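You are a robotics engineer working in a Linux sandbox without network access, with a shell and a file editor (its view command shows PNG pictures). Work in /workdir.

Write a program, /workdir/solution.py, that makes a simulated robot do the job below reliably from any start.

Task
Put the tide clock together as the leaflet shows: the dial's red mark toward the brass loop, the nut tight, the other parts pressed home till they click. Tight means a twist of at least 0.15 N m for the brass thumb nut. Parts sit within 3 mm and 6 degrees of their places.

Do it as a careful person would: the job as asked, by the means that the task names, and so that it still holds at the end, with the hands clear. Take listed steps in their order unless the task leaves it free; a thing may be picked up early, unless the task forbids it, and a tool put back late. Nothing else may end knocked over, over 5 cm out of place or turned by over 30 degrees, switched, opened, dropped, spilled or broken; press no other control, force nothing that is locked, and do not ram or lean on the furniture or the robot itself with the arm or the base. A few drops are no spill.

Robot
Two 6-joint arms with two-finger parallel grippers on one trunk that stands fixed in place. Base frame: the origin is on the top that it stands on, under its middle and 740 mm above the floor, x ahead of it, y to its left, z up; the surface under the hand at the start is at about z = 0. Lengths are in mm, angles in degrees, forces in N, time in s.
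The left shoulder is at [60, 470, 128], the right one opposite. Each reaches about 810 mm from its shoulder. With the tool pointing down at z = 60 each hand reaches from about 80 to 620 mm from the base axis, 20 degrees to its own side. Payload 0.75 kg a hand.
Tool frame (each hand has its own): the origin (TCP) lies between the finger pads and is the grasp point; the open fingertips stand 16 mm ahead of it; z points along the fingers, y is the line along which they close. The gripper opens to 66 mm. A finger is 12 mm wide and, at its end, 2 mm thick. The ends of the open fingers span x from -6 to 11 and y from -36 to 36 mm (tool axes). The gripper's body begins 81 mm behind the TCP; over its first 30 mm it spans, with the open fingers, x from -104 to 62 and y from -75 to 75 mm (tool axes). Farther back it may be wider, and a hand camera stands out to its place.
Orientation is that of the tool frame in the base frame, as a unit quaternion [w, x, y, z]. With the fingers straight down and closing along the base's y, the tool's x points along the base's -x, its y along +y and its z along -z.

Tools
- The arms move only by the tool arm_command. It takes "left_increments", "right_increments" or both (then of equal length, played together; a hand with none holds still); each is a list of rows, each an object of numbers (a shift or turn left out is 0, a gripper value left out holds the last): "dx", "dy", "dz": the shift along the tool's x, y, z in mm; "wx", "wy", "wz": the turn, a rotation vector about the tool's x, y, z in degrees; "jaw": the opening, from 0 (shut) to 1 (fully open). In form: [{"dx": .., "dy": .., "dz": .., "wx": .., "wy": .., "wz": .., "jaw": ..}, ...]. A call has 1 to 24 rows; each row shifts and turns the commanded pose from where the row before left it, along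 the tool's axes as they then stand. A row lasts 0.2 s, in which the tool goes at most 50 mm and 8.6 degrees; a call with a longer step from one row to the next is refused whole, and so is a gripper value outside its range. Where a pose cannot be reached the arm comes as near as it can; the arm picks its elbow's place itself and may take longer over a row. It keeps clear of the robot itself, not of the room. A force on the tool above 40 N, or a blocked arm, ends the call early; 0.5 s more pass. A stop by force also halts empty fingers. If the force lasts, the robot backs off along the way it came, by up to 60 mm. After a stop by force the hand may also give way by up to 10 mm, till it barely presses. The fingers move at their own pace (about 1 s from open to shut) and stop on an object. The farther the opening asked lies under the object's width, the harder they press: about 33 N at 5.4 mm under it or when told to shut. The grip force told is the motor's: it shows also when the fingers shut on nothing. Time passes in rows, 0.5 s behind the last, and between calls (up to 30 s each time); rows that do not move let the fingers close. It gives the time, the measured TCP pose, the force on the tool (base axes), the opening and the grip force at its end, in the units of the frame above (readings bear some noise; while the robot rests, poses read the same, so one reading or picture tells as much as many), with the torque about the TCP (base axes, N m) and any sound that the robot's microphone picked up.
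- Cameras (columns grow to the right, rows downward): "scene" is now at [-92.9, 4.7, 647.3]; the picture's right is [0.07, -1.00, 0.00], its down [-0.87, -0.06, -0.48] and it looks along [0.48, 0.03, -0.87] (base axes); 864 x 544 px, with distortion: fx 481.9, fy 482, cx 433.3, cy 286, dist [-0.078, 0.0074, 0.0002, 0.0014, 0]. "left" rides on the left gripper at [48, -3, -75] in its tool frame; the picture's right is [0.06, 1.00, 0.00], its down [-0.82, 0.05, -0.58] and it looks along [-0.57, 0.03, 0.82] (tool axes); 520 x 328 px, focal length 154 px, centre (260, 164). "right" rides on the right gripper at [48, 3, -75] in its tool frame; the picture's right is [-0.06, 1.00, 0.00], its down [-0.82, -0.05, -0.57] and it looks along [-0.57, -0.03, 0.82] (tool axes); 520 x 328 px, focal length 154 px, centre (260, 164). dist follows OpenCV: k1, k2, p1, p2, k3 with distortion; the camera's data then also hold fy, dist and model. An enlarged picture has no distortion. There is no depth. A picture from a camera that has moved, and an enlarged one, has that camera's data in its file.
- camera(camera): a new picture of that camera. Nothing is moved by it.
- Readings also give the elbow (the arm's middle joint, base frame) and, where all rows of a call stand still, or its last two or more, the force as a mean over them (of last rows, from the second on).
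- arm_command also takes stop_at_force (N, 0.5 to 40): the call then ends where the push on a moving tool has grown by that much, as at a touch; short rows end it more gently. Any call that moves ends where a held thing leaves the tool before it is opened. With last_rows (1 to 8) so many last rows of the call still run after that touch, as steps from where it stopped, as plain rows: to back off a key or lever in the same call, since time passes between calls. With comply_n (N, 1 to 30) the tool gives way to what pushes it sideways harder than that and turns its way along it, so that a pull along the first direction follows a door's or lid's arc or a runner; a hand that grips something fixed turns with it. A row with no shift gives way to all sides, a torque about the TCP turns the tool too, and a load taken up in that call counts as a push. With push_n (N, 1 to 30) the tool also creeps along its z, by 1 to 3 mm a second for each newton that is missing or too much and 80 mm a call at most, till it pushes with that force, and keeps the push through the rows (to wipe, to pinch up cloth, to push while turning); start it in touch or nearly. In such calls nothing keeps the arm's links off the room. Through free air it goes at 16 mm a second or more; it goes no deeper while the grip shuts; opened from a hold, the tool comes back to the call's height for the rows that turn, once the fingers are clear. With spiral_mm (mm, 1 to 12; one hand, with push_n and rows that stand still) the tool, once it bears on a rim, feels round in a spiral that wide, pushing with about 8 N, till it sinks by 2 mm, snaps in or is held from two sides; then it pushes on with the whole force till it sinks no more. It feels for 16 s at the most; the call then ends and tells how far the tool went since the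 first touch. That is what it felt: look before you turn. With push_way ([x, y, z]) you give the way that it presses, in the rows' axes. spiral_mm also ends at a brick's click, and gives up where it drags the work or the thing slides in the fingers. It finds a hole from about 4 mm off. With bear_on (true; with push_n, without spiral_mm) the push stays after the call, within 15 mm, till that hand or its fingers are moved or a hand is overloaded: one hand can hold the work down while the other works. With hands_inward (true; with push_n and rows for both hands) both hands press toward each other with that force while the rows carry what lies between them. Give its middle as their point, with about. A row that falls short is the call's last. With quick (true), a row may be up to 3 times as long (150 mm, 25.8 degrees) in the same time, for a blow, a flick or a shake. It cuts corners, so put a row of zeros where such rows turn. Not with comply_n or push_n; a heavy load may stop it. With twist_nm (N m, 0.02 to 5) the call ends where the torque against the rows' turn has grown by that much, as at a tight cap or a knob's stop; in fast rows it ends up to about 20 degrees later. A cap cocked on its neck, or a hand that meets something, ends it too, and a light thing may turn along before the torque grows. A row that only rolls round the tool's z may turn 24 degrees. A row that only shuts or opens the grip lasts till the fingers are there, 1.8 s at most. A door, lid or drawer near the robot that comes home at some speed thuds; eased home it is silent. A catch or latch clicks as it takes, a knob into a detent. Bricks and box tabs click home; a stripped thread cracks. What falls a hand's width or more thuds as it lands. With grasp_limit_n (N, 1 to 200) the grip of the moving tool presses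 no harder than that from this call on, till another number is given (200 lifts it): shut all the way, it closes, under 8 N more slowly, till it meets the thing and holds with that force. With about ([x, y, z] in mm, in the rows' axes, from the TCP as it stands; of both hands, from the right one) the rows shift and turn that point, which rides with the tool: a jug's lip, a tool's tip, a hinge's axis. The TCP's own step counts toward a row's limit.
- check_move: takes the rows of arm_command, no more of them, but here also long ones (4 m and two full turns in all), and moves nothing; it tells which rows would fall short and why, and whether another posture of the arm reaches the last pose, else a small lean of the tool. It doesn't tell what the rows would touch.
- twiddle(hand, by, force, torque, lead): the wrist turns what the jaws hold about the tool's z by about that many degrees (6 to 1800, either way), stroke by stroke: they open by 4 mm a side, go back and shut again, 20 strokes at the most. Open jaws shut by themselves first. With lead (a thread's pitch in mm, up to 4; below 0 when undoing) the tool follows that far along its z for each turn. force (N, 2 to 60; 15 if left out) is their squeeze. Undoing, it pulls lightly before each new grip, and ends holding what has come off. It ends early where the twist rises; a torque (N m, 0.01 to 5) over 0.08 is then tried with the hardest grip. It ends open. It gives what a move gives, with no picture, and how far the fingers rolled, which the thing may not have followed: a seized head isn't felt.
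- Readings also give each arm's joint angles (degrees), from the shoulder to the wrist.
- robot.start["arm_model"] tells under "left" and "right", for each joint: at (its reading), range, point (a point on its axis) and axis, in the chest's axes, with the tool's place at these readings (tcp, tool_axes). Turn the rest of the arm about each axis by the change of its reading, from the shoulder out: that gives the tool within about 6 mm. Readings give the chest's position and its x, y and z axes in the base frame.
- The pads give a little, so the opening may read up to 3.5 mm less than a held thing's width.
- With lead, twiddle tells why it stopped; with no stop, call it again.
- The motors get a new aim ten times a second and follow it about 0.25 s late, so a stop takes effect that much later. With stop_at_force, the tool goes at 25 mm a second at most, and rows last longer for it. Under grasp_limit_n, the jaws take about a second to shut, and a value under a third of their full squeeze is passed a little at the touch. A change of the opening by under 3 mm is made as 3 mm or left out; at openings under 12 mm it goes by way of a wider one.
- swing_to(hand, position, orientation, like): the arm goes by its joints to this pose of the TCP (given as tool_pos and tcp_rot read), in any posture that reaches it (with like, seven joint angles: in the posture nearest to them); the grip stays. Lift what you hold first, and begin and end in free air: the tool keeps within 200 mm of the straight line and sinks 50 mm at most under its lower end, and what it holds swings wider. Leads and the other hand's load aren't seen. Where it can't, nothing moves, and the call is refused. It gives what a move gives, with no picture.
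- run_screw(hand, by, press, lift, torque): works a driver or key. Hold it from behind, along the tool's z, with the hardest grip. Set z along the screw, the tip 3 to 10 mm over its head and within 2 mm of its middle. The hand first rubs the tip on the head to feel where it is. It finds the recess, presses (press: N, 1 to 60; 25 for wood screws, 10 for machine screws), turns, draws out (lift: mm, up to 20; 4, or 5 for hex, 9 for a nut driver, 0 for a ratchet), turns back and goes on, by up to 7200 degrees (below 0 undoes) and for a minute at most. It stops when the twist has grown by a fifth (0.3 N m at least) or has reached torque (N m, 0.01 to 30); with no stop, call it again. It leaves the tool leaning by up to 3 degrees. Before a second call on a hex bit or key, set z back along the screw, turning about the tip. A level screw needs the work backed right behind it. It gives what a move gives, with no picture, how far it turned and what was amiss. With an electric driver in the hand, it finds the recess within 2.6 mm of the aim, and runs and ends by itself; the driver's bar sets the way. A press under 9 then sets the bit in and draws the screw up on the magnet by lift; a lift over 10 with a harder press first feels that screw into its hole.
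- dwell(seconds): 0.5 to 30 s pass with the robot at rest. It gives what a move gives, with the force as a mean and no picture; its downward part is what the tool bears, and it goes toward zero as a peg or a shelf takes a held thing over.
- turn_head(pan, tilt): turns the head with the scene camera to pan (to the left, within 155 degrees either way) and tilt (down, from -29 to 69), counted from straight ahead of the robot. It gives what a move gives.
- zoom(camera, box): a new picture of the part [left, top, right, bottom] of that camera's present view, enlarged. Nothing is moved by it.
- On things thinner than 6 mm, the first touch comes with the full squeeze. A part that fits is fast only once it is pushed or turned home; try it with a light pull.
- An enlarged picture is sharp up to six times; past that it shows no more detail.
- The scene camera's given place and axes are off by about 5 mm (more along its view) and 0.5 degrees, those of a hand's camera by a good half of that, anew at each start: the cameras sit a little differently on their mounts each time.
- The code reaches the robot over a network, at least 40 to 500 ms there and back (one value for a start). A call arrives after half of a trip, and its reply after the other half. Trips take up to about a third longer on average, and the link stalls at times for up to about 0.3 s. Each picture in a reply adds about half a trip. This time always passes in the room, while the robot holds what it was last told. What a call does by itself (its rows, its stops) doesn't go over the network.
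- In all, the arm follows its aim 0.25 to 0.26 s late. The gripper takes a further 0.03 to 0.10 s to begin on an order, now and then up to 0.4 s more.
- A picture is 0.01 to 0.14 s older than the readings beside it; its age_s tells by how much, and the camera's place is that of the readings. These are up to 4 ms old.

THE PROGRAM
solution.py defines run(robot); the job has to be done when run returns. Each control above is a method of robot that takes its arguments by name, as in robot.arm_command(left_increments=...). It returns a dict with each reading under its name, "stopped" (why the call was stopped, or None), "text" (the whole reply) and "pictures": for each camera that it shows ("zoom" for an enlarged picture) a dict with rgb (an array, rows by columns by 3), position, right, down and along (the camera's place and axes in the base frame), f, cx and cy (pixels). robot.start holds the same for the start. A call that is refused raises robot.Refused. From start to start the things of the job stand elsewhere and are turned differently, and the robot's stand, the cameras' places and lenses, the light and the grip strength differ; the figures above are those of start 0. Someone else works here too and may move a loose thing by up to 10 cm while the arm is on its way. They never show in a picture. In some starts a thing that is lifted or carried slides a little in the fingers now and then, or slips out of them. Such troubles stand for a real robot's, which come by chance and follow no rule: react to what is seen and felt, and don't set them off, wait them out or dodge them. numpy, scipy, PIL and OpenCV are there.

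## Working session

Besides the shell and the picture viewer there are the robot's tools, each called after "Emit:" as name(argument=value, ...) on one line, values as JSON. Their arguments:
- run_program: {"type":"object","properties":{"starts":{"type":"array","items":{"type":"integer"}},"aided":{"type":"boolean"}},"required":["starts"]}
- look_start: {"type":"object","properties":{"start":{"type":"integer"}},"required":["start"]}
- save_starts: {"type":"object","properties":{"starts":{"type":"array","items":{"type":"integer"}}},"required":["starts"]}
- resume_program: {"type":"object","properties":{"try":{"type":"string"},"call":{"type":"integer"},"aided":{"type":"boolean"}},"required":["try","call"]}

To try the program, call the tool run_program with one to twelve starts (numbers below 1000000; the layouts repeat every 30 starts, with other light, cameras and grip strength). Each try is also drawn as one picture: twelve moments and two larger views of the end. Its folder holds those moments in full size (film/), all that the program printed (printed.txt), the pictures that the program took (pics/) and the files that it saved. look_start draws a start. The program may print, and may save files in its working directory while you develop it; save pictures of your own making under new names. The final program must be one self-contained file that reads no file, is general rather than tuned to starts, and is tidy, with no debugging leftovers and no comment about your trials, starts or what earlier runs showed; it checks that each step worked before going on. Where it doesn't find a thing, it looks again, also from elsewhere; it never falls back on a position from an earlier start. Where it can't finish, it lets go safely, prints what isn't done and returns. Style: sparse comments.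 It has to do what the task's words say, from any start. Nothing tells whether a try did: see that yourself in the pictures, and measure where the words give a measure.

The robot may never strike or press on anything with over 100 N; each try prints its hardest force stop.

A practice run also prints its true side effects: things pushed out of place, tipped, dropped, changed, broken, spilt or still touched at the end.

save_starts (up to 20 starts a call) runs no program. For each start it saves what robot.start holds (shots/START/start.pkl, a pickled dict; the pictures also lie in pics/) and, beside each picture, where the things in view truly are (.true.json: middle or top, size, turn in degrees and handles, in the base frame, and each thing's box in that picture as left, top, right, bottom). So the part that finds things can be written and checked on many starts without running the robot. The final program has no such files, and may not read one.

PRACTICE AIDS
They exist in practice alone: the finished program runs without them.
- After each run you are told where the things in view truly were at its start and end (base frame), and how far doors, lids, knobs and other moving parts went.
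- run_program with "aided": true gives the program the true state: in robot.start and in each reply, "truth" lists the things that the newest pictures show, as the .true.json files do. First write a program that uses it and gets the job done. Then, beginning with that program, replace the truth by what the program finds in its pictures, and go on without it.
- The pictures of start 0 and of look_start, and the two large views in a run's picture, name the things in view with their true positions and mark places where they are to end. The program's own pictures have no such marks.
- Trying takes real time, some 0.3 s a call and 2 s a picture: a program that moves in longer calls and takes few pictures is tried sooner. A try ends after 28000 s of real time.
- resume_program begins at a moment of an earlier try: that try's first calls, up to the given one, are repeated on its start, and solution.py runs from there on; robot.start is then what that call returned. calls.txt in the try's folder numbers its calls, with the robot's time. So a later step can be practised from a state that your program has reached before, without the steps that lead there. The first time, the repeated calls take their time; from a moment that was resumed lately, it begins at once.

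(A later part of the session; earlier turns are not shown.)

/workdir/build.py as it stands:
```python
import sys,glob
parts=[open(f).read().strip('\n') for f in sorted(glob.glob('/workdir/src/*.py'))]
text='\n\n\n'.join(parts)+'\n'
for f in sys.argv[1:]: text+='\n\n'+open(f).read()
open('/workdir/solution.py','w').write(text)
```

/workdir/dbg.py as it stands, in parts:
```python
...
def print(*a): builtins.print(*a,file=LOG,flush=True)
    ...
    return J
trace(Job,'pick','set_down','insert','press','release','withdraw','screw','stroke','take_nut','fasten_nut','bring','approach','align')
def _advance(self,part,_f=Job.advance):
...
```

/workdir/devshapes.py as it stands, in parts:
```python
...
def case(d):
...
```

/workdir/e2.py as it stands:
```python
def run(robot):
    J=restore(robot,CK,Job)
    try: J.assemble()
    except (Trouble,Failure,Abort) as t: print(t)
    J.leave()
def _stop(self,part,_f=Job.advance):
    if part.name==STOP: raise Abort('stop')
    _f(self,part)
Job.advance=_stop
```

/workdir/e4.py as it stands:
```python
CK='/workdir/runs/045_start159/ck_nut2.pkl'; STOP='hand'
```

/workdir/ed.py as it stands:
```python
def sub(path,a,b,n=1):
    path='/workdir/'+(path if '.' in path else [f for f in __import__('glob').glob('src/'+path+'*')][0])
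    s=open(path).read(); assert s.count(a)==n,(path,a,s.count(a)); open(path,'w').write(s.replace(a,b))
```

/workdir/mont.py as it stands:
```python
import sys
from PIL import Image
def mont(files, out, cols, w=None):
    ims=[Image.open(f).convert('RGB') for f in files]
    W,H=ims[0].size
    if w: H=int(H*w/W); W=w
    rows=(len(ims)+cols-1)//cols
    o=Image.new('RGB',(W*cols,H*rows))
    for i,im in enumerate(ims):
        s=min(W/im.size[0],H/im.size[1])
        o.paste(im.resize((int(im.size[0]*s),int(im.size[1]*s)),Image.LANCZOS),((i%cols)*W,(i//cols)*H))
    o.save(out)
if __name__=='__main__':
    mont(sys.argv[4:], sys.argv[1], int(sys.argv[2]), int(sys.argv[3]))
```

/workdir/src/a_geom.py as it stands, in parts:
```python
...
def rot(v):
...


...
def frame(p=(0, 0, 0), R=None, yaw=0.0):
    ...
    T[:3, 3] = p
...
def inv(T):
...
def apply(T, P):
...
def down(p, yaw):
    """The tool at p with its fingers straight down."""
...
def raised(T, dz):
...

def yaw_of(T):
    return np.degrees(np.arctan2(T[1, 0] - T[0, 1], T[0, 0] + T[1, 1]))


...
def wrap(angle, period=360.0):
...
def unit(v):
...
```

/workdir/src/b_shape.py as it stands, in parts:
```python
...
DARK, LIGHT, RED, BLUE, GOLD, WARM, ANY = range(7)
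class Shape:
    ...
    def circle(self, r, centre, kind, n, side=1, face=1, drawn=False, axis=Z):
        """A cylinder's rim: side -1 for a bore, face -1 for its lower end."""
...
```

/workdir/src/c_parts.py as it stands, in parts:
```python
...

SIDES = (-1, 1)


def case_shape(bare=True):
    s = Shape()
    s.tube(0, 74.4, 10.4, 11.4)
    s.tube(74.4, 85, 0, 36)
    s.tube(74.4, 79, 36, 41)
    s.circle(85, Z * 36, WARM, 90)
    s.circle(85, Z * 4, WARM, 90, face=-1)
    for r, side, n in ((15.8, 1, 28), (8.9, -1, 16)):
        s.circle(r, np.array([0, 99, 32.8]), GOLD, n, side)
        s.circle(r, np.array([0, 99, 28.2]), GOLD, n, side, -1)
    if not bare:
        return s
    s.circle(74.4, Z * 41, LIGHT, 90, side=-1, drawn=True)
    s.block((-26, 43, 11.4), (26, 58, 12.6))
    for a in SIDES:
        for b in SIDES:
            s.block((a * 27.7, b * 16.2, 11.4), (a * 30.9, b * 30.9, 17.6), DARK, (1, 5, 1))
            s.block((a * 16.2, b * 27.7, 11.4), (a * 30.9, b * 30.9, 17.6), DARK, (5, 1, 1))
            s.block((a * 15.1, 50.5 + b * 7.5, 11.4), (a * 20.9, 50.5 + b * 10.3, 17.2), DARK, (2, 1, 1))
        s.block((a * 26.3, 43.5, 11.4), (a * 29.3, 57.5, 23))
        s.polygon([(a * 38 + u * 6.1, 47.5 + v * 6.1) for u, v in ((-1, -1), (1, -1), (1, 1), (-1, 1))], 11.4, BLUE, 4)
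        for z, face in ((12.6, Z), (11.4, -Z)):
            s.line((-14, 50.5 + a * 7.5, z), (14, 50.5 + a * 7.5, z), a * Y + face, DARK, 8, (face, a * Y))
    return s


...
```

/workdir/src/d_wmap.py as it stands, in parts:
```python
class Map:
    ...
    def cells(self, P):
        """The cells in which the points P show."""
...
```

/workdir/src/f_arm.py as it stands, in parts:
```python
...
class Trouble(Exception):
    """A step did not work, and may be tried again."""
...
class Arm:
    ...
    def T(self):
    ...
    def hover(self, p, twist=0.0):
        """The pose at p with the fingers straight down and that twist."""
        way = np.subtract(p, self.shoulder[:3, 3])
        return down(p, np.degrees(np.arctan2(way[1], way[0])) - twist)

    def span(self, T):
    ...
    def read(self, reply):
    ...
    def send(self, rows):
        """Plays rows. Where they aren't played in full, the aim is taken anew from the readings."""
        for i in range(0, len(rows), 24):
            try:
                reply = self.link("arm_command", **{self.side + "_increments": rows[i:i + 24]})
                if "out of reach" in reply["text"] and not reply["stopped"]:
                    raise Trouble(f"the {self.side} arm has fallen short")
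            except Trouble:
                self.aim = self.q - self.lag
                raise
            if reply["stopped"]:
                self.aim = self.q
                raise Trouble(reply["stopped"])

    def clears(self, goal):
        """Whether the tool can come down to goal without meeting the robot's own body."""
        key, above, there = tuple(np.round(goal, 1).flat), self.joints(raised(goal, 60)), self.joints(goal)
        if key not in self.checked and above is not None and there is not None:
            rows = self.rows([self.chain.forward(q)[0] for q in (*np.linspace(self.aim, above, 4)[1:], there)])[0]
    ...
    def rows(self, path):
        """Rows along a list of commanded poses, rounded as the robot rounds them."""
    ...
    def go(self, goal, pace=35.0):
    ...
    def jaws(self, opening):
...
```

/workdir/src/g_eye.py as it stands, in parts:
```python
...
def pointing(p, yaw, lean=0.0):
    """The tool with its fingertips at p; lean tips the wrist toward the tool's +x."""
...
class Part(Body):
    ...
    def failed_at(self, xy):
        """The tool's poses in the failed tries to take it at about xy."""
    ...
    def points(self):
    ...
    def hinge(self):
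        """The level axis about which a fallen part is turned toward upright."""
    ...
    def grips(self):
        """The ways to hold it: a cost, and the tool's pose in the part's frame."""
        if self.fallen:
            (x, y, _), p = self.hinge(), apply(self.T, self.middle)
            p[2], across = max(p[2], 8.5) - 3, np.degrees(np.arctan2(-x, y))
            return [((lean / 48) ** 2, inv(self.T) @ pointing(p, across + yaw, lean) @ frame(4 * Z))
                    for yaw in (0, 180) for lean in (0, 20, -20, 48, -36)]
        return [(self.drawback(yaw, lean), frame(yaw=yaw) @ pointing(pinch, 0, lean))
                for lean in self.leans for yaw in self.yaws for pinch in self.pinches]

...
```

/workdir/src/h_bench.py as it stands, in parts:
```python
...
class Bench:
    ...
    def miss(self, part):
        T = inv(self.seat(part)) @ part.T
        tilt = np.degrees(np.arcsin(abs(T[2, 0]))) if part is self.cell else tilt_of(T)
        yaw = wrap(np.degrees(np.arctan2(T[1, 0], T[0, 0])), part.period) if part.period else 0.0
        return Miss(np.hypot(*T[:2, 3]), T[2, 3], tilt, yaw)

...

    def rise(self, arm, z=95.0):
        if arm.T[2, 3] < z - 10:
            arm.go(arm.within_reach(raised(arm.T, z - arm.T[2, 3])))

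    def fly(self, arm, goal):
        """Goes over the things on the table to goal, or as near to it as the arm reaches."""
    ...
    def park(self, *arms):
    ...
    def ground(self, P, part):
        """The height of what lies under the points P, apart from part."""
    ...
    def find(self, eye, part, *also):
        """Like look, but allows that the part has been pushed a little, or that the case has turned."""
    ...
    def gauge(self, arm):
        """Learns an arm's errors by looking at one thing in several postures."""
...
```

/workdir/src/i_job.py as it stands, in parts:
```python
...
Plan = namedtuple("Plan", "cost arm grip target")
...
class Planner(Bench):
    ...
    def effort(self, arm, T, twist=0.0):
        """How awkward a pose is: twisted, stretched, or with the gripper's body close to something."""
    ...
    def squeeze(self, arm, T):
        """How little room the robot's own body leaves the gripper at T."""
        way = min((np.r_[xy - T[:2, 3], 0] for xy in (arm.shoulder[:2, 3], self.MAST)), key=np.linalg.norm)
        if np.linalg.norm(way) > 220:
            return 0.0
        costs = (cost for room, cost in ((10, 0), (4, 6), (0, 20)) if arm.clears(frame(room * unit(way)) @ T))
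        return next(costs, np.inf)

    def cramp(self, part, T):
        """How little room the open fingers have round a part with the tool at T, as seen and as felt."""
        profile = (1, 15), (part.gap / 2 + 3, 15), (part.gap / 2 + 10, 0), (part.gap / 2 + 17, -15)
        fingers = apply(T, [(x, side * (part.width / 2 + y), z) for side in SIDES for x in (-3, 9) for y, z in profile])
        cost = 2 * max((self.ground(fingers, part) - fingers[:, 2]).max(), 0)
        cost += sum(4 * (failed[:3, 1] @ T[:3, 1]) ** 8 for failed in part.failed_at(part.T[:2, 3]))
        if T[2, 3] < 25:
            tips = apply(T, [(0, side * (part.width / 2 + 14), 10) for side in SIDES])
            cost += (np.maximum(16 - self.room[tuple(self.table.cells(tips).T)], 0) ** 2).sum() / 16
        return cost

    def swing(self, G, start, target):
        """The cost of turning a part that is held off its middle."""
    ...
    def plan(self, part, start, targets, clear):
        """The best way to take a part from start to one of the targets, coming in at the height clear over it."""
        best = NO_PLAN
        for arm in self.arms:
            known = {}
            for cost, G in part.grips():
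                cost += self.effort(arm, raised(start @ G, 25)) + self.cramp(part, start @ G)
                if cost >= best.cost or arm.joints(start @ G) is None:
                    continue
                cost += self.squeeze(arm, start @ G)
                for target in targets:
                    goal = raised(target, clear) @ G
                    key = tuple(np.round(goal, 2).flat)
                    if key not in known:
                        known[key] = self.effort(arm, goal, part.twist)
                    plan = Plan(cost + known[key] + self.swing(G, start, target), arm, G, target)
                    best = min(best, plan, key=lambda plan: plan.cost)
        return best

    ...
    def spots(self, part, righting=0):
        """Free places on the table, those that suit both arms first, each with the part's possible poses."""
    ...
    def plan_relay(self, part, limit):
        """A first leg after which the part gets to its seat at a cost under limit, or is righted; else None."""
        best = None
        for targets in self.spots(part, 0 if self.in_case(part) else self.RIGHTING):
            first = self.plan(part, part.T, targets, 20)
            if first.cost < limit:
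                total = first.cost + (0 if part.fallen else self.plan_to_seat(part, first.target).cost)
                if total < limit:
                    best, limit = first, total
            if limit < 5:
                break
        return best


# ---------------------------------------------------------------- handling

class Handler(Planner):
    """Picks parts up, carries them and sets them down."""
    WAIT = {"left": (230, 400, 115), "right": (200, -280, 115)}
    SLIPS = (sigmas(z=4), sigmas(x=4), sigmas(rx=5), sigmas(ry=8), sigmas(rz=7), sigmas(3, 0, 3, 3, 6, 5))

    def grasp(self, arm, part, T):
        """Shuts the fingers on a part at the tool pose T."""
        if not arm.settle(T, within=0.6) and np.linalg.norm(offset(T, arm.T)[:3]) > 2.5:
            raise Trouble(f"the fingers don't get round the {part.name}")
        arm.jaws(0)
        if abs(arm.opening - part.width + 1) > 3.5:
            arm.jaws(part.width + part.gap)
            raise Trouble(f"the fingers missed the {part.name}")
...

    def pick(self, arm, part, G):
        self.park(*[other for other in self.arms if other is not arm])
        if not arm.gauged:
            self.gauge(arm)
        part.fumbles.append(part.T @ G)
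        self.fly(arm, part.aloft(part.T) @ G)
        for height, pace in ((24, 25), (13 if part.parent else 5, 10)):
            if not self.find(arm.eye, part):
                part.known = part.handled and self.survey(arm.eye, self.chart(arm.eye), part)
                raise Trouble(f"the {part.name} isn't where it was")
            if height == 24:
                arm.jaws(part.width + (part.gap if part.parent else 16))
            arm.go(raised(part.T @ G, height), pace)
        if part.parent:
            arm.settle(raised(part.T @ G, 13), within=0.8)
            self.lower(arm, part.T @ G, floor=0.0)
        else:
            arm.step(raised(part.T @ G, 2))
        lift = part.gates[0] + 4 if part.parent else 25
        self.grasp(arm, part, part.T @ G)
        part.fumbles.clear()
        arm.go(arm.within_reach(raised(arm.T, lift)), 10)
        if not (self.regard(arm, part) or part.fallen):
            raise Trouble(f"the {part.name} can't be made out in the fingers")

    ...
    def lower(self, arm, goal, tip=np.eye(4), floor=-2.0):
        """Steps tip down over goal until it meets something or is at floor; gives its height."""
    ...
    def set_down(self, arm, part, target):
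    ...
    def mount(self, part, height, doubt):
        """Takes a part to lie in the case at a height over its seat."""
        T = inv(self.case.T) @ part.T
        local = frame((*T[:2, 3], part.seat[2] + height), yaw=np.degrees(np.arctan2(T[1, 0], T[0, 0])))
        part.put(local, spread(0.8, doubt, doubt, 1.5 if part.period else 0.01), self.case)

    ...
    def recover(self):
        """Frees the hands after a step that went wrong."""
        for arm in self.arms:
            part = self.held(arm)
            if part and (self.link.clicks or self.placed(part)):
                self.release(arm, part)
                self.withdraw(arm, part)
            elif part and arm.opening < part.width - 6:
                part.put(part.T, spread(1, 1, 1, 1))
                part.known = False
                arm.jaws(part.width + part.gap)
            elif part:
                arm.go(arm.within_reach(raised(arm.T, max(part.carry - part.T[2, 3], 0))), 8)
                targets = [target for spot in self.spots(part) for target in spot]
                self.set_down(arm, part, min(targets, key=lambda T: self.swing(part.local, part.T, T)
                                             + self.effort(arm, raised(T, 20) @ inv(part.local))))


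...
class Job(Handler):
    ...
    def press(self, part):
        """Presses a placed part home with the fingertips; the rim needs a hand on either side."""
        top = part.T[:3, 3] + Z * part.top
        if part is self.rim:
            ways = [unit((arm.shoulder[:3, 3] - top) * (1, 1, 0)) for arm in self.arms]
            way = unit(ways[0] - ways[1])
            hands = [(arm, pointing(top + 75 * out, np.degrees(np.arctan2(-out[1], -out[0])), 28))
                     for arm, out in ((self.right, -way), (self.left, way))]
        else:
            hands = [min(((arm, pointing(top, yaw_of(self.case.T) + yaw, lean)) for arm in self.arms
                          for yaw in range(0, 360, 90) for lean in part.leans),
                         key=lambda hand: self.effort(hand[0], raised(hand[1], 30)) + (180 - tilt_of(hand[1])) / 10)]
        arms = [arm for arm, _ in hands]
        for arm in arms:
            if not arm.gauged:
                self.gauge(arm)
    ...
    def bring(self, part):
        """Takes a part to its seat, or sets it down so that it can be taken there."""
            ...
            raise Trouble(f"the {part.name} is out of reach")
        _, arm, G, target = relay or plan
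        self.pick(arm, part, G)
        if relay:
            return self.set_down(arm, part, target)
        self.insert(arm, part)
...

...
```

```bash
cd /workdir && python3 - <<'E'
exec(open('ed.py').read())
sub('f_','''            try:
                reply = self.link("arm_command", **{self.side + "_increments": rows[i:i + 24]})
                if "out of reach" in reply["text"] and not reply["stopped"]:
                    raise Trouble(f"the {self.side} arm has fallen short")
            except Trouble:
                self.aim = self.q - self.lag
                raise
            if reply["stopped"]:
                self.aim = self.q
                raise Trouble(reply["stopped"])
''','''            try:
                reply = self.link("arm_command", **{self.side + "_increments": rows[i:i + 24]})
            except Trouble:
                self.aim = self.q - self.lag
                raise
            if reply["stopped"]:
                self.aim = self.q
                raise Trouble(reply["stopped"])
            if "out of reach" in reply["text"]:
                short, self.aim = np.abs(self.aim - self.q).max(), self.q - self.lag
                if short > np.radians(6):
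                    raise Trouble(f"the {self.side} arm has fallen short")
                return
''')
sub('i_','''        way = min((np.r_[xy - T[:2, 3], 0] for xy in (arm.shoulder[:2, 3], self.MAST)), key=np.linalg.norm)
''','''        way = min((np.r_[xy - p[:2], 0] for xy in (arm.shoulder[:2, 3], self.MAST)
                   for p in apply(T, [(0, 0, 0), (0, 0, -200)])), key=np.linalg.norm)
''')
sub('i_','''                    plan = Plan(cost + known[key] + self.swing(G, start, target), arm, G, target)
                    best = min(best, plan, key=lambda plan: plan.cost)
''','''                    total = cost + known[key] + self.swing(G, start, target)
                    if total < best.cost:
                        plan = Plan(total + self.squeeze(arm, target @ G), arm, G, target)
                        best = min(best, plan, key=lambda plan: plan.cost)
''')
sub('i_','''            if limit < 5:
                break
        return best
''','''            if limit < 5:
                break
        return best

    def sweeps(self, part):
        """The ways to push a part along the case's wall: a cost, the arm, and the tool's first and last pose."""
        centre, P = self.case.T[:3, 3] * (1, 1, 0), part.points()
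        out = apply(part.T, part.middle) * (1, 1, 0) - centre
        out, line = unit(out), centre + unit(out) * max(np.linalg.norm(out), 96)
        for arm, side, facing in product(self.arms, SIDES, SIDES):
            way = side * np.cross(Z, out)
            back = np.max((line - P) @ way + P[:, 2] / 2, where=np.abs((P - line) @ out) < 14, initial=0) + 8
            path = line + np.linspace(-back, 80 - back, 9)[:, None] * way + 3 * Z
            first, last = (pointing(p, bearing(-facing * out), 20 * facing) for p in path[[0, -1]])
            room = self.room[tuple(self.table.cells(line + 75 * way))]
            loop = np.linalg.norm((path - apply(self.case.T, LOOP))[:, :2], axis=1).min()
            cost = self.effort(arm, first) + self.effort(arm, last) + max(25 - room, 0) + max(45 - loop, 0)
            yield cost + 2 * way[0] + 3 * side * (-1) ** len(part.fumbles), arm, first, last
''')
sub('i_','''            self.lower(arm, part.T @ G, floor=0.0)
''','''            if self.lower(arm, part.T @ G, floor=0.0) > 8:
                raise Trouble(f"something keeps the fingers from the {part.name}")
''')
sub('i_','''    def pick(self, arm, part, G):
        self.park(*[other for other in self.arms if other is not arm])
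        if not arm.gauged:
            self.gauge(arm)
''','''    def take_turn(self, arm):
        self.park(*[other for other in self.arms if other is not arm])
        if not arm.gauged:
            self.gauge(arm)

    def sweep(self, part):
        """Pushes a part that lies against the case to where the fingers get round it."""
        _, arm, first, last = min(self.sweeps(part), key=lambda sweep: sweep[0])
        part.fumbles.append(first)
        self.take_turn(arm)
        self.fly(arm, raised(first, 70))
        self.find(arm.eye, part)
        arm.jaws(0)
        arm.go(raised(first, 18), 10)
        part.known, part.handled = False, True
        if self.lower(arm, first, floor=0.0) < 4:
            arm.go(last, 5)

    def pick(self, arm, part, G):
        self.take_turn(arm)
''')
sub('i_','''                targets = [target for spot in self.spots(part) for target in spot]
                self.set_down(arm, part, min(targets, key=lambda T: self.swing(part.local, part.T, T)
                                             + self.effort(arm, raised(T, 20) @ inv(part.local))))
''','''                G = inv(part.local)
                targets = sorted((target for spot in self.spots(part) for target in spot),
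                                 key=lambda T: self.swing(part.local, part.T, T) + self.effort(arm, raised(T, 20) @ G))
                self.set_down(arm, part, next((T for T in targets if not self.squeeze(arm, T @ G)), targets[0]))
''')
sub('i_','''        _, arm, G, target = relay or plan
''','''        _, arm, G, target = relay or plan
        if self.beside_case(part) and self.cramp(part, part.T @ G) > 15 and part.tries % 4:
            return self.sweep(part)
''')
sub('h_','''    def rise(self, arm, z=95.0):''','''    def beside_case(self, part):
        middle = apply(part.T, part.middle) - self.case.T[:3, 3]
        return part.radius < 60 and middle[2] < 35 and 85 < np.hypot(*middle[:2]) < 115 + part.width / 2

    def rise(self, arm, z=95.0):''')
sub('a_','''def yaw_of(T):''','''def bearing(v):
    return np.degrees(np.arctan2(v[1], v[0]))


def yaw_of(T):''')
sub('c_','''SIDES = (-1, 1)
''','''SIDES, LOOP = (-1, 1), 99 * Y
''')
sub('c_','''        s.circle(r, np.array([0, 99, 32.8]), GOLD, n, side)
        s.circle(r, np.array([0, 99, 28.2]), GOLD, n, side, -1)
''','''        s.circle(r, LOOP + Z * 32.8, GOLD, n, side)
        s.circle(r, LOOP + Z * 28.2, GOLD, n, side, -1)
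''')
sub('f_','''        way = np.subtract(p, self.shoulder[:3, 3])
        return down(p, np.degrees(np.arctan2(way[1], way[0])) - twist)
''','''        return down(p, bearing(p - self.shoulder[:3, 3]) - twist)
''')
sub('h_','''wrap(np.degrees(np.arctan2(T[1, 0], T[0, 0])), part.period)''','''wrap(bearing(T[:3, 0]), part.period)''')
sub('i_','''yaw=np.degrees(np.arctan2(T[1, 0], T[0, 0])))''','''yaw=bearing(T[:3, 0]))''')
sub('i_','''            hands = [(arm, pointing(top + 75 * out, np.degrees(np.arctan2(-out[1], -out[0])), 28))
''','''            hands = [(arm, pointing(top + 75 * out, bearing(-out), 28))
''')
sub('g_','''            (x, y, _), p = self.hinge(), apply(self.T, self.middle)
            p[2], across = max(p[2], 8.5) - 3, np.degrees(np.arctan2(-x, y))
''','''            p, across = apply(self.T, self.middle), bearing(self.hinge()) - 90
            p[2] = max(p[2], 8.5) - 3
''')
E
sed -i "s/^trace(Job,'pick',/trace(Job,'sweep','pick',/" dbg.py
grep -n "arctan2" src/*.py; grep -c "fingers don't get round the cell\|cell: stopped" runs/045_*/log.txt; awk '/movement: INJECTED/,/===== dial 1/' runs/048_start255/log.txt | grep -v "probe BAD\|check_move" | awk '/  plan /{if(p++<1)print;next} /=====/{p=0} 1' | grep "CHECK\|plan\|grasp\|^movement\|>>" | cut -c1-140 | head -40
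echo "CK='/workdir/runs/048_start243/ck_cell3.pkl'; STOP='movement'" > e4.py; python3 build.py dbg.py e2.py e4.py
```

```text
src/a_geom.py:56:    return np.degrees(np.arctan2(v[1], v[0]))
src/a_geom.py:60:    return np.degrees(np.arctan2(T[1, 0] - T[0, 1], T[0, 0] + T[1, 1]))
src/f_arm.py:144:        q = np.array([self.chain.axes[0, 2] * np.arctan2(wrist[1], wrist[0]), 0.3, 1.3, 0, np.pi - 1.6, 0])
src/f_arm.py:210:        ends = np.array([(np.hypot(*p[:2]), np.arctan2(p[1], p[0]), p[2]) for p in (a, b)])
runs/045_start152/log.txt:0
runs/045_start156/log.txt:0
runs/045_start159/log.txt:0
runs/045_start160/log.txt:0
runs/045_start161/log.txt:0
runs/045_start166/log.txt:0
runs/045_start167/log.txt:8
runs/045_start168/log.txt:0
movement: INJECTED drop at [327.  89.  64.]
CHECKPOINT movement2 call 175
    plan movement [263. 120.] -> [160.  29.] cost 0.5 left lean 0 0 twists [-84, -2] span 473
    grasp movement 65.5 [1.1 0.1 0.2 | -0.1 -0.4 0.0]
movement: the fingers missed the movement
CHECKPOINT movement3 call 230
    plan movement [253. 131.] -> [155.  31.] cost 4.5 left lean 20 20 twists [69, 11] span 535
movement: the movement isn't where it was
CHECKPOINT movement4 call 267
    plan movement [280. 144.] -> [158.  42.] cost 1.5 right lean 48 48 twists [-84, -3] span 366
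    grasp movement 65.8 [-1.8 0.0 -3.5 | -0.2 -0.1 0.1]
movement: the fingers don't get round the movement
CHECKPOINT movement5 call 318
    plan movement [273. 146.] -> [143.  47.] cost 4.6 left lean 36 36 twists [0, 15] span 565
    grasp movement 65.2 [1.8 0.2 1.9 | 0.1 0.2 0.2]
movement: the fingers don't get round the movement
CHECKPOINT movement6 call 345
    plan movement [269. 150.] -> [144.  47.] cost 11.8 left lean 36 36 twists [1, 16] span 565
    grasp movement 65.5 [-0.1 1.2 7.7 | 0.3 0.2 0.0]
movement: the fingers don't get round the movement
CHECKPOINT movement7 call 366
    plan movement [270. 147.] -> [143.  47.] cost 14.2 right lean 48 48 twists [-84, -100] span 379
    grasp movement 52.8 [-0.4 0.2 0.1 | -0.3 0.1 0.1]
CHECKPOINT movement8 call 449
    >> 450 arm_command right hand out of reach, approached as far as the arm can: row 3 (row 3: the arm can't take that pose from this postu
movement: the right arm has fallen short
CHECKPOINT movement9 call 450
    plan movement [ 224. -188.] -> [148. 183.] cost 4.4 right lean 36 48 twists [-146, 66] span 523
    grasp movement 65.8 [0.5 -1.4 -2.5 | -0.9 0.4 0.1]
movement: the fingers don't get round the movement
CHECKPOINT movement10 call 516
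    plan movement [ 233. -192.] -> [148. 183.] cost 6.8 right lean 48 36 twists [0, -138] span 549
    grasp movement 52.8 [2.0 -1.1 -0.9 | -0.8 0.5 -0.5]
CHECKPOINT movement11 call 549
    plan movement [ 143. -252.] -> [306. 103.] cost 3.6 right lean 18 18 twists [114, -17] span 572
    grasp movement 52.8 [-0.2 0.9 -0.1 | -0.3 0.0 0.1]
    >> 603 arm_command heard: snap
CHECKPOINT movement12 call 610
```

Emit:
resume_program(try="048_start243", call=66)

```text
start 243: the program ran to its end; ended at 397 s after 441 calls; force stops 0; side effects: none; picture: runs/049_start243/film.png
truly, at the start (base frame, mm): tide clock case middle [348.0, 89.0, 21.0], turned -81.0 degrees; tide dial middle [380.0, 390.0, 6.0], turned 22.0 degrees; clock cell middle [119.0, 189.0, 7.0], turned -149.0 degrees; clock movement middle [286.0, 242.0, 23.0], turned -140.0 degrees; brass thumb nut middle [99.0, -3.0, 4.0], turned -82.0 degrees; red clock hand middle [148.0, -189.0, 6.0], turned 86.0 degrees; blue clock rim middle [341.0, -163.0, 9.0], turned -84.0 degrees; cell cradle middle [205.0, -65.0, 7.0], turned -90.0 degrees; leaflet middle [589.0, 70.0, 133.0], turned -90.0 degrees; green hopper middle [405.0, -325.0, 25.0], turned -90.0 degrees; white sleeve middle [310.0, -340.0, 11.0], turned -90.0 degrees; grounds tray middle [210.0, -359.0, 19.0], turned -180.0 degrees; cone burr middle [320.0, -420.0, 13.0], turned -90.0 degrees; ring burr middle [410.0, -420.0, 10.0], turned -90.0 degrees
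truly, at the end (base frame, mm): tide clock case middle [377.0, 20.0, 21.0], turned -81.0 degrees; tide dial middle [380.0, 390.0, 6.0], turned 22.0 degrees; clock cell middle [412.0, 25.0, 20.0], turned -80.0 degrees; clock movement middle [286.0, 242.0, 23.0], turned -140.0 degrees; brass thumb nut middle [99.0, -3.0, 4.0], turned -82.0 degrees; red clock hand middle [148.0, -189.0, 6.0], turned 86.0 degrees; blue clock rim middle [341.0, -163.0, 9.0], turned -84.0 degrees; grounds tray middle [210.0, -359.0, 19.0], turned -180.0 degrees; white sleeve middle [310.0, -340.0, 11.0], turned -90.0 degrees; cone burr middle [320.0, -420.0, 13.0], turned -90.0 degrees; green hopper middle [405.0, -325.0, 25.0], turned -90.0 degrees; ring burr middle [410.0, -420.0, 10.0], turned -90.0 degrees; cell cradle middle [205.0, -65.0, 7.0], turned -90.0 degrees; table mill box middle [370.0, -540.0, 95.0], turned -90.0 degrees
undone ['movement', 'dial', 'nut', 'hand', 'rim']
```

```bash
cd /workdir && grep -v "probe BAD\|check_move" runs/049_start243/log.txt | awk '/  plan /{if(p++<1)print;next} /=====/{p=0} 1' | grep -v "  step \|## locate\|scene case" | cut -c1-150 | head -70; grep -c check_move runs/049_start243/calls.txt
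```

```text
===== cell 4
CHECKPOINT cell4 call 67
  ## survey scene  cell call 73 t 85
    look 3 scene cell sup 0.79 mark 0.88 n 82 chi 2 [-1.8 -0.4 1.4 | -0.7 0.5 -3.1] at [275.8  63.8   8.4] -124.2 tilt 1 probe 
    look 4 scene cell sup 0.95 mark 0.88 n 82 chi 3 [-1.8 0.1 1.7 | -0.5 0.3 -2.7] at [275.7  63.9   8.7] -123.8 tilt 1 probe 
    look 5 scene cell sup 0.80 mark 0.88 n 82 chi 1 [-0.7 -0.3 1.2 | -0.5 0.3 -0.4] at [275.   63.7   9.9] -124.3 tilt 1  
  ## bring cell call 79 t 85
    plan cell [275.  64.] -> [408.  27.] cost 75.2 left lean 1 18 twists [62, 18] span 548
  ## pick left cell  call 91 t 85
    look 7 left cell sup 0.85 mark 0.73 n 81 chi 5 [1.3 0.6 -2.4 | 0.7 -0.4 0.5] at [276.3  64.3   7.4] -123.8 tilt 0  
    look 8 left cell sup 0.92 mark 0.85 n 75 chi 2 [-0.0 -0.1 -0.3 | 0.2 -0.1 0.0] at [276.3  63.9   7.3] -123.8 tilt 0  
cell: something keeps the fingers from the cell
===== cell 5
CHECKPOINT cell5 call 102
  ## bring cell call 107 t 111
    plan cell [276.  64.] -> [408.  27.] cost 84.0 left lean 0 18 twists [61, 18] span 548
  ## sweep cell call 109 t 111
    look 10 left cell sup 0.87 mark 0.85 n 82 chi 8 [0.2 -0.2 -0.7 | -0.0 0.0 -0.1] at [276.6  63.8   6.7] -123.9 tilt 0  
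===== cell 6
CHECKPOINT cell6 call 132
  ## survey scene  cell call 137 t 152
    look 11 scene cell sup 0.63 mark 0.00 n 75 chi 49 [-7.9 -17.8 -5.9 | -7.8 4.3 -2.1] at [259.4  17.2   1.1] 59.0 tilt 9 probe 
    look 12 scene cell sup 0.96 mark 0.92 n 82 chi 1 [-1.4 -0.3 1.1 | -0.7 0.3 -1.8] at [248.4   2.8   8.1] -117.4 tilt 1 probe 
    look 13 scene cell sup 0.96 mark 0.88 n 82 chi 1 [-0.8 -0.0 1.4 | -0.2 0.1 -0.1] at [247.6   2.8   9.5] -117.5 tilt 1  
  ## bring cell call 142 t 152
    plan cell [249.   0.] -> [409.  26.] cost 15.2 right lean 1 18 twists [5, -36] span 576
  ## pick right cell  call 187 t 152
  ## gauge right call 187 t 152
    look 16 right rim sup 0.97 mark 0.97 n 156 chi 1 [9.1 2.9 1.9 | 0.4 -1.9 0.5] at [ 348.1 -159.4    1.9] 0.6 tilt 2  
    look 17 right rim sup 0.97 mark 0.97 n 161 chi 3 [-0.6 1.1 -0.1 | 0.2 0.1 -1.0] at [ 338.3 -161.1   -0.1] -1.0 tilt 0  
    look 18 right rim sup 0.97 mark 0.97 n 151 chi 6 [-2.1 1.2 -0.2 | 0.2 0.3 -4.1] at [ 336.6 -161.1   -0.2] -4.1 tilt 0  
    look 19 right cell sup 0.89 mark 0.73 n 81 chi 20 [-0.3 3.1 -0.3 | -0.0 0.3 0.0] at [247.7   3.5   9.1] -116.8 tilt 1  
    look 20 right cell sup 0.93 mark 0.77 n 82 chi 3 [-0.1 0.5 -0.4 | 0.2 0.7 0.1] at [246.4   1.    9.2] -117.1 tilt 2  
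    grasp cell 18.7 [-3.3 1.8 1.2 | -0.1 0.2 0.4]
cell: the fingers don't get round the cell
===== cell 7
CHECKPOINT cell7 call 221
  ## bring cell call 226 t 212
    plan cell [247.   0.] -> [407.  25.] cost 29.2 right lean 17 25 twists [12, -41] span 526
  ## sweep cell call 303 t 212
    look 22 right cell sup 0.95 mark 0.89 n 57 chi 30 [-1.4 1.9 -2.0 | 2.1 2.4 -0.2] at [245.5   2.3   7.2] -117.4 tilt 4  
===== cell 8
CHECKPOINT cell8 call 314
  ## survey scene  cell call 319 t 244
    look 23 scene cell sup 0.89 mark 0.96 n 82 chi 1 [-0.4 -0.5 1.7 | -1.9 0.3 0.5] at [262.9 -14.3   8.7] -98.4 tilt 2 probe 
    look 24 scene cell sup 0.89 mark 0.92 n 82 chi 1 [-0.5 -0.4 1.7 | -1.9 0.3 0.5] at [262.9 -14.3   8.7] -98.4 tilt 2 probe 
    look 25 scene cell sup 0.91 mark 0.92 n 81 chi 0 [-0.5 0.0 0.8 | 0.2 -0.0 0.0] at [262.5 -14.3   9.5] -98.4 tilt 2  
  ## bring cell call 323 t 244
    plan cell [262. -14.] -> [407.  25.] cost 56.5 right lean 2 18 twists [-10, -30] span 575
  ## pick right cell  call 360 t 244
    look 27 right cell sup 0.95 mark 0.88 n 76 chi 36 [2.0 -1.5 -1.1 | -0.1 -6.6 1.5] at [264.4 -15.9   8.4] -97.0 tilt 7  
    look 28 right cell sup 0.89 mark 0.69 n 75 chi 12 [0.6 -1.0 0.3 | -0.1 -0.6 0.2] at [264.1 -15.5   8.4] -97.5 tilt 7  
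cell: something keeps the fingers from the cell
===== cell 9
CHECKPOINT cell9 call 370
  ## survey scene  cell call 375 t 267
    look 29 scene cell sup 0.91 mark 1.00 n 82 chi 2 [-1.1 -1.4 1.5 | -2.5 0.1 -4.0] at [263.7 -14.5   8.5] -97.4 tilt 2 probe 
    look 30 scene cell sup 0.90 mark 0.92 n 81 chi 0 [-0.4 0.0 0.8 | 0.2 0.0 0.1] at [263.3 -14.5   9.4] -97.3 tilt 2  
  ## bring cell call 378 t 267
    plan cell [263. -15.] -> [408.  25.] cost 62.7 left lean 8 21 twists [27, 18] span 584
  ## sweep cell call 394 t 267
    look 32 right cell sup 0.79 mark 0.85 n 78 chi 22 [2.3 -1.7 -1.9 | 0.1 -0.9 0.4] at [265.6 -16.3   7.5] -96.9 tilt 2  
===== cell 10
CHECKPOINT cell10 call 407
  ## survey scene  cell call 412 t 298
    look 34 scene cell sup 0.95 mark 0.88 n 82 chi 0 [-0.2 -0.1 0.2 | 0.1 -0.0 1.9] at [243.2  49.5   7.2] -91.4 tilt 0 probe 
    look 35 scene cell sup 0.95 mark 0.92 n 82 chi 1 [-0.4 -0.2 0.5 | -0.6 -0.0 -0.2] at [242.8  49.3   7.7] -91.7 tilt 1  
  ## bring cell call 416 t 298
    plan cell [243.  49.] -> [408.  26.] cost 28.5 left lean 1 18 twists [24, 17] span 550
  ## sweep cell call 424 t 298
202
```

```bash
cd /workdir && grep -v "probe BAD\|check_move" runs/049_start243/log.txt | awk '/  plan /{if(p++<1)print;next} /=====/{p=0} 1' | grep -v "  step \|## locate\|scene case" | cut -c1-150 | sed -n '71,100p'; d=runs/049_start243; python3 mont.py v/a.png 4 390 $d/L005.jpg $d/L010.jpg $d/L013.jpg $d/L020.jpg $d/L022.jpg $d/L025.jpg $d/L028.jpg $d/L035.jpg
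```

```text
    look 37 left cell sup 0.99 mark 0.96 n 81 chi 4 [-0.0 -0.0 0.3 | -0.6 -0.9 -0.4] at [242.8  49.2   8. ] -92.1 tilt 1  
===== cell 11
CHECKPOINT cell11 call 437
  ## survey scene  cell call 442 t 330
    look 39 scene cell sup 0.96 mark 0.88 n 82 chi 2 [-0.8 -0.7 1.6 | -0.6 0.2 1.8] at [267.4 111.9   8.6] -102.6 tilt 1 probe 
    look 40 scene cell sup 0.96 mark 0.88 n 82 chi 2 [-0.9 -0.3 1.7 | -0.3 0.0 -0.1] at [266.5 111.6  10.4] -102.8 tilt 1  
  ## bring cell call 446 t 330
    plan cell [266. 112.] -> [408.  26.] cost 10.1 right lean 17 25 twists [-3, -41] span 526
  ## pick right cell  call 451 t 330
    look 42 right cell sup 0.96 mark 0.92 n 81 chi 6 [1.9 -0.3 -1.6 | -0.2 -1.4 0.4] at [268.4 111.3   8.8] -102.4 tilt 2  
    look 43 right cell sup 0.94 mark 0.96 n 81 chi 1 [-0.2 -0.0 0.1 | -0.0 0.1 -0.0] at [266.7 111.5   9.5] -102.7 tilt 1  
    grasp cell 12.5 [-0.1 0.6 0.2 | -0.7 0.2 -0.1]
    look 44 right cell sup 0.95 mark 1.00 n 57 chi 1 [0.1 0.3 0.0 | -0.3 0.1 -0.1] at [267.1 112.   21.5] -103.0 tilt 2  
    held True [-0.3 -0.1 0.0 | 0.1 0.3 0.1] w 12.5
  ## insert right cell call 475 t 361
  ## approach right cell call 475 t 361
    look 45 right case sup 0.92 mark 0.97 n 261 chi 7 [-1.4 1.1 1.3 | 0.1 0.2 0.1] at [356.4  18.7   1.3] -81.4 tilt 0  
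    look 46 right cell sup 0.74 mark 0.50 n 57 chi 0 [-0.0 -0.0 -0.0 | -0.3 -0.0 -0.1] at [410.1  25.2  77.8] -81.8 tilt 18  
    held True [0.0 0.0 -0.0 | -0.0 0.3 -0.0] w 12.5
    look 47 right case sup 0.90 mark 1.00 n 178 chi 1 [0.1 0.3 0.3 | -0.0 0.0 0.1] at [358.2  18.4   0.3] -81.3 tilt 0  
    look 48 right cell sup 0.86 mark 0.77 n 57 chi 0 [-0.0 0.1 -0.0 | -0.2 -0.0 -0.2] at [408.1  27.1  41.9] -81.4 tilt 18  
    held True [-0.1 0.0 0.0 | 0.0 0.3 0.1] w 12.5
    >> 496 arm_command heard: snap
  ## release right cell call 496 t 385
  ## withdraw right cell call 498 t 387
    look 49 right case sup 0.92 mark 1.00 n 293 chi 1 [-0.3 -0.6 0.3 | -0.0 0.1 0.0] at [357.9  17.6   0.3] -81.3 tilt 0  
    look 50 right cell sup 0.92 mark 0.94 n 72 chi 2 [-0.4 0.6 0.1 | -0.0 -0.0 -0.0] at [408.   25.7  19.7] -81.1 tilt 0  
===== cell 12
CHECKPOINT cell12 call 503
  DONE cell miss [0.32 0.02 0.01 0.17] call 507 t 397 real 301
```

View /workdir/v/a.png

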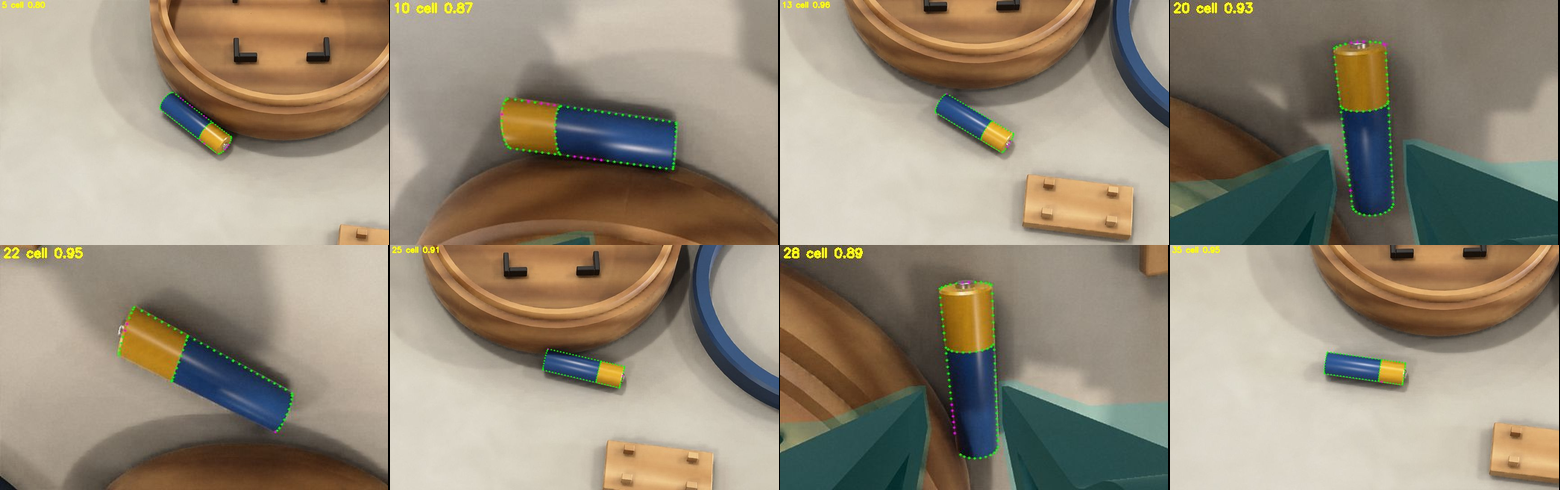

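```bash
cd /workdir && python3 - <<'E'
import re
exec(open('ed.py').read())
s=open('src/i_job.py').read()
a=s.index('    def sweeps(self, part):'); b=s.index('\n\n# ----',a)
s=s[:a]+'''    def sweeps(self, part):
        """The ways to push a part off the case's wall: a cost, the arm, and the tool's first and last pose."""
        out = (apply(part.T, part.middle) - self.case.T[:3, 3]) * (1, 1, 0)
        start, r = self.case.T[:3, 3] * (1, 1, 0) + out + 3 * unit(out), np.linalg.norm(out)
        P = part.points() - start
        for angle, facing in product(np.radians([-90, -75, -60, -45, 45, 60, 75, 90]), SIDES):
            way = rot(Z * angle) @ unit(out)
            aside = np.cross(way, Z) * np.sign(angle)
            back = np.max(P[:, 2] / 2 - P @ way, where=np.abs(P @ aside) < 14, initial=0) + 8
            length = np.sqrt((135 + part.width / 2) ** 2 - (r * np.sin(angle)) ** 2) - r * np.cos(angle)
            path = start + 3 * Z + np.linspace(-back, length + 10 - back, 8)[:, None] * way
            poses = [pointing(p, bearing(-facing * aside), 20 * facing) for p in path]
            room = self.room[tuple(self.table.cells(start + length * way))]
            loop = np.linalg.norm((path - apply(self.case.T, LOOP))[:, :2], axis=1).min()
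            cost = max(self.snag(part, T, 0, 0) for T in poses) + max(25 - room, 0) + max(45 - loop, 0)
            cost += length / 20 + np.ptp(P @ aside) / 5 + 2 * way[0] + self.failures(part, poses[0])
            for arm in self.arms:
                yield cost + self.effort(arm, poses[0]) + self.effort(arm, poses[-1]), arm, poses[0], poses[-1]
'''+s[b:]
a=s.index('    def cramp(self, part, T):'); b=s.index('        if T[2, 3] < 25:',a)
s=s[:a]+'''    def snag(self, part, T, width, gap):
        """How deep the fingers would be in other parts, opened by gap beyond width with the tool at T."""
        profile = [(1, 15)] + [(gap / 2 + 10 - z * 7 / 15, z) for z in np.linspace(-15, 15, 5)]
        fingers = apply(T, [(x, side * (width / 2 + y), z) for side in SIDES for x in (-3, 9) for y, z in profile])
        return max((self.ground(fingers, part) - fingers[:, 2]).max(), 0)

    def failures(self, part, T):
        """The cost of going at a part with the fingers turned as in tries that have failed."""
        return sum(4 * (failed[:3, 1] @ T[:3, 1]) ** 8 for failed in part.failed_at(part.T[:2, 3]))

    def cramp(self, part, T):
        """How little room the open fingers have round a part with the tool at T, as seen and as felt."""
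        cost = 2 * self.snag(part, T, part.width, part.gap) + self.failures(part, T)
'''+s[b:]
open('src/i_job.py','w').write(s)
sub('i_','''self.cramp(part, part.T @ G) > 15 and part.tries % 4:''','''self.cramp(part, part.T @ G) > 5 and len(part.fumbles) % 4 < 3:''')
sub('i_','''        part.fumbles.append(first)
''','''        part.fumbles.append(frame(part.T[:3, 3], first[:3, :3]))
''')
E
cat >> dbg.py <<'E'
def _sweeps(self,part,_f=Job.sweeps):
    L=sorted(_f(self,part),key=lambda s:s[0])
    for c,arm,a,b in L[:2]: print('    sweepplan %.1f'%c,arm.side,np.round(a[:3,3]),np.round(b[:3,3]))
    return L
Job.sweeps=_sweeps
E
python3 build.py dbg.py e2.py e4.py
cat > show.sh <<'E'
grep -v "probe BAD\|check_move" $1/log.txt | awk '/  plan /{if(p++<1)print;next} /=====/{p=0} 1' | grep -v "  step \|## \|   look\|held True\|=====" | cut -c1-150
E
```

```text
(no output)
```

Emit:
resume_program(try="048_start243", call=66)

```text
start 243: the program ran to its end; ended at 188 s after 106 calls; force stops 0; side effects: none; picture: runs/050_start243/film.png
truly, at the start (base frame, mm): tide clock case middle [348.0, 89.0, 21.0], turned -81.0 degrees; tide dial middle [380.0, 390.0, 6.0], turned 22.0 degrees; clock cell middle [119.0, 189.0, 7.0], turned -149.0 degrees; clock movement middle [286.0, 242.0, 23.0], turned -140.0 degrees; brass thumb nut middle [99.0, -3.0, 4.0], turned -82.0 degrees; red clock hand middle [148.0, -189.0, 6.0], turned 86.0 degrees; blue clock rim middle [341.0, -163.0, 9.0], turned -84.0 degrees; cell cradle middle [205.0, -65.0, 7.0], turned -90.0 degrees; leaflet middle [589.0, 70.0, 133.0], turned -90.0 degrees; green hopper middle [405.0, -325.0, 25.0], turned -90.0 degrees; white sleeve middle [310.0, -340.0, 11.0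], turned -90.0 degrees; grounds tray middle [210.0, -359.0, 19.0], turned -180.0 degrees; cone burr middle [320.0, -420.0, 13.0], turned -90.0 degrees; ring burr middle [410.0, -420.0, 10.0], turned -90.0 degrees
truly, at the end (base frame, mm): tide clock case middle [376.0, 20.0, 21.0], turned -82.0 degrees; tide dial middle [380.0, 390.0, 6.0], turned 22.0 degrees; clock cell middle [411.0, 25.0, 20.0], turned -81.0 degrees; clock movement middle [286.0, 242.0, 23.0], turned -140.0 degrees; brass thumb nut middle [99.0, -3.0, 4.0], turned -82.0 degrees; red clock hand middle [148.0, -189.0, 6.0], turned 86.0 degrees; blue clock rim middle [341.0, -163.0, 9.0], turned -84.0 degrees; grounds tray middle [210.0, -359.0, 19.0], turned -180.0 degrees; white sleeve middle [310.0, -340.0, 11.0], turned -90.0 degrees; cone burr middle [320.0, -420.0, 13.0], turned -90.0 degrees; green hopper middle [405.0, -325.0, 25.0], turned -90.0 degrees; ring burr middle [410.0, -420.0, 10.0], turned -90.0 degrees; cell cradle middle [205.0, -65.0, 7.0], turned -90.0 degrees; table mill box middle [370.0, -540.0, 95.0], turned -90.0 degrees
undone ['movement', 'dial', 'nut', 'hand', 'rim']
```

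```bash
cd /workdir && sh show.sh runs/050_start243; echo "CK='/workdir/runs/048_start255/ck_hand2.pkl'; STOP='rim'" > e4.py; python3 build.py dbg.py e2.py e4.py
```

```text
CHECKPOINT cell4 call 67
    plan cell [275.  64.] -> [408.  27.] cost 74.7 left lean 1 18 twists [61, 18] span 548
    sweepplan 7.2 left [299.  98.  21.] [235.  28.  21.]
    sweepplan 10.3 left [251.  31.  21.] [305. 133.  21.]
CHECKPOINT cell5 call 109
    plan cell [224.   3.] -> [408.  27.] cost 0.2 left lean 1 18 twists [51, 18] span 548
    grasp cell 12.5 [0.7 0.8 0.7 | 0.7 -0.2 -0.0]
    >> 161 arm_command heard: snap
CHECKPOINT cell6 call 168
  DONE cell miss [1.21 0.01 0.01 0.73] call 172 t 188 real 95
stop
Not done: movement, dial, nut, hand, rim
  FINAL cell True [1.21 0.01 0.01 0.73]
  FINAL movement False [235.78 -11.41   0.02  32.11]
  FINAL dial False [175.52 -28.84   0.   104.19]
  FINAL nut False [308.55 -41.03   0.01   0.  ]
  FINAL hand False [448.83 -50.24   0.01 167.56]
  FINAL rim False [182.37 -36.     0.02   0.  ]
  FINAL calls 172 t 188 real 95
```

Emit:
resume_program(try="048_start255", call=857)

```text
start 255: the program ran to its end; ended at 1759 s after 279 calls; force stops 0; side effects: none; picture: runs/051_start255/film.png
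truly, at the start (base frame, mm): tide clock case middle [345.0, 91.0, 21.0], turned -94.0 degrees; tide dial middle [358.0, 368.0, 6.0], turned 135.0 degrees; clock cell middle [169.0, 19.0, 7.0], turned 108.0 degrees; clock movement middle [88.0, 313.0, 23.0], turned -86.0 degrees; brass thumb nut middle [134.0, 114.0, 4.0], turned -27.0 degrees; red clock hand middle [102.0, -54.0, 6.0], turned 40.0 degrees; blue clock rim middle [369.0, -134.0, 9.0], turned 10.0 degrees; cell cradle middle [205.0, -65.0, 7.0], turned -90.0 degrees; green hopper middle [405.0, -325.0, 25.0], turned -90.0 degrees; white sleeve middle [310.0, -340.0, 11.0], turned -90.0 degrees; leaflet middle [589.0, 70.0, 133.0], turned -90.0 degrees; grounds tray middle [210.0, -359.0, 19.0], turned -180.0 degrees; cone burr middle [320.0, -420.0, 13.0], turned -90.0 degrees; ring burr middle [410.0, -420.0, 10.0], turned -90.0 degrees
truly, at the end (base frame, mm): tide clock case middle [319.0, 102.0, 21.0], turned -100.0 degrees; tide dial middle [305.0, 104.0, 35.0], turned -99.0 degrees; clock cell middle [354.0, 96.0, 21.0], turned -99.0 degrees; brass thumb nut middle [304.0, 104.0, 45.0], turned 98.0 degrees; red clock hand middle [323.0, 101.0, 57.0], turned -99.0 degrees; blue clock rim middle [369.0, -134.0, 9.0], turned 10.0 degrees; grounds tray middle [210.0, -359.0, 19.0], turned -180.0 degrees; white sleeve middle [310.0, -340.0, 11.0], turned -90.0 degrees; cone burr middle [320.0, -420.0, 13.0], turned -90.0 degrees; green hopper middle [405.0, -325.0, 25.0], turned -90.0 degrees; cell cradle middle [205.0, -65.0, 7.0], turned -90.0 degrees; ring burr middle [410.0, -420.0, 10.0], turned -90.0 degrees; table mill box middle [370.0, -540.0, 95.0], turned -90.0 degrees
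undone ['rim']
```

```bash
cd /workdir && sh show.sh runs/051_start255; echo "CK='/workdir/runs/048_start240/ck_movement2.pkl'; STOP='dial'" > e4.py; python3 build.py dbg.py e2.py e4.py
```

```text
CHECKPOINT hand3 call 858
    plan hand [215.  47.] -> [ 136. -161.] cost 56.5 left lean 20 64 twists [-30, 96] span 545
    sweepplan 4.2 right [243.  25.  21.] [187.  56.  21.]
    sweepplan 4.3 left [241.  21.  19.] [184.  51.  19.]
CHECKPOINT hand4 call 910
    plan hand [171.  79.] -> [ 137. -160.] cost 1.0 left lean 20 64 twists [-24, 101] span 523
    grasp hand 13.9 [-0.0 -0.1 -0.2 | 0.7 -0.2 0.0]
CHECKPOINT hand5 call 963
    plan hand [ 111. -194.] -> [307. 103.] cost inf
hand: the hand isn't where it was
CHECKPOINT hand6 call 1018
    plan hand [ 109. -190.] -> [ 142. -165.] cost 3.1 right lean 48 36 twists [-148, -19] span 441
    grasp hand 13.3 [-0.6 0.3 -1.2 | -1.0 -0.6 0.2]
CHECKPOINT hand7 call 1058
    plan hand [ 143. -166.] -> [307. 103.] cost 7.8 right lean 18 18 twists [39, 40] span 593
    grasp hand 13.9 [-0.1 -0.6 -0.3 | -0.3 0.3 0.2]
    >> 1125 arm_command heard: snap
CHECKPOINT hand8 call 1132
  DONE hand miss [ 0.14 -0.04  0.02  0.87] call 1136 t 1758 real 1064
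stop
Not done: rim
  FINAL cell True [0.06 0.08 0.06 0.3 ]
  FINAL movement True [ 0.06 -0.02  0.05  0.11]
  FINAL dial True [0.28 0.16 0.06 0.7 ]
  FINAL nut True [ 0. -0.  0.  0.]
  FINAL hand True [ 0.14 -0.04  0.02  0.87]
  FINAL rim False [247.04 -36.13   0.04   0.  ]
  FINAL calls 1136 t 1758 real 1064
```

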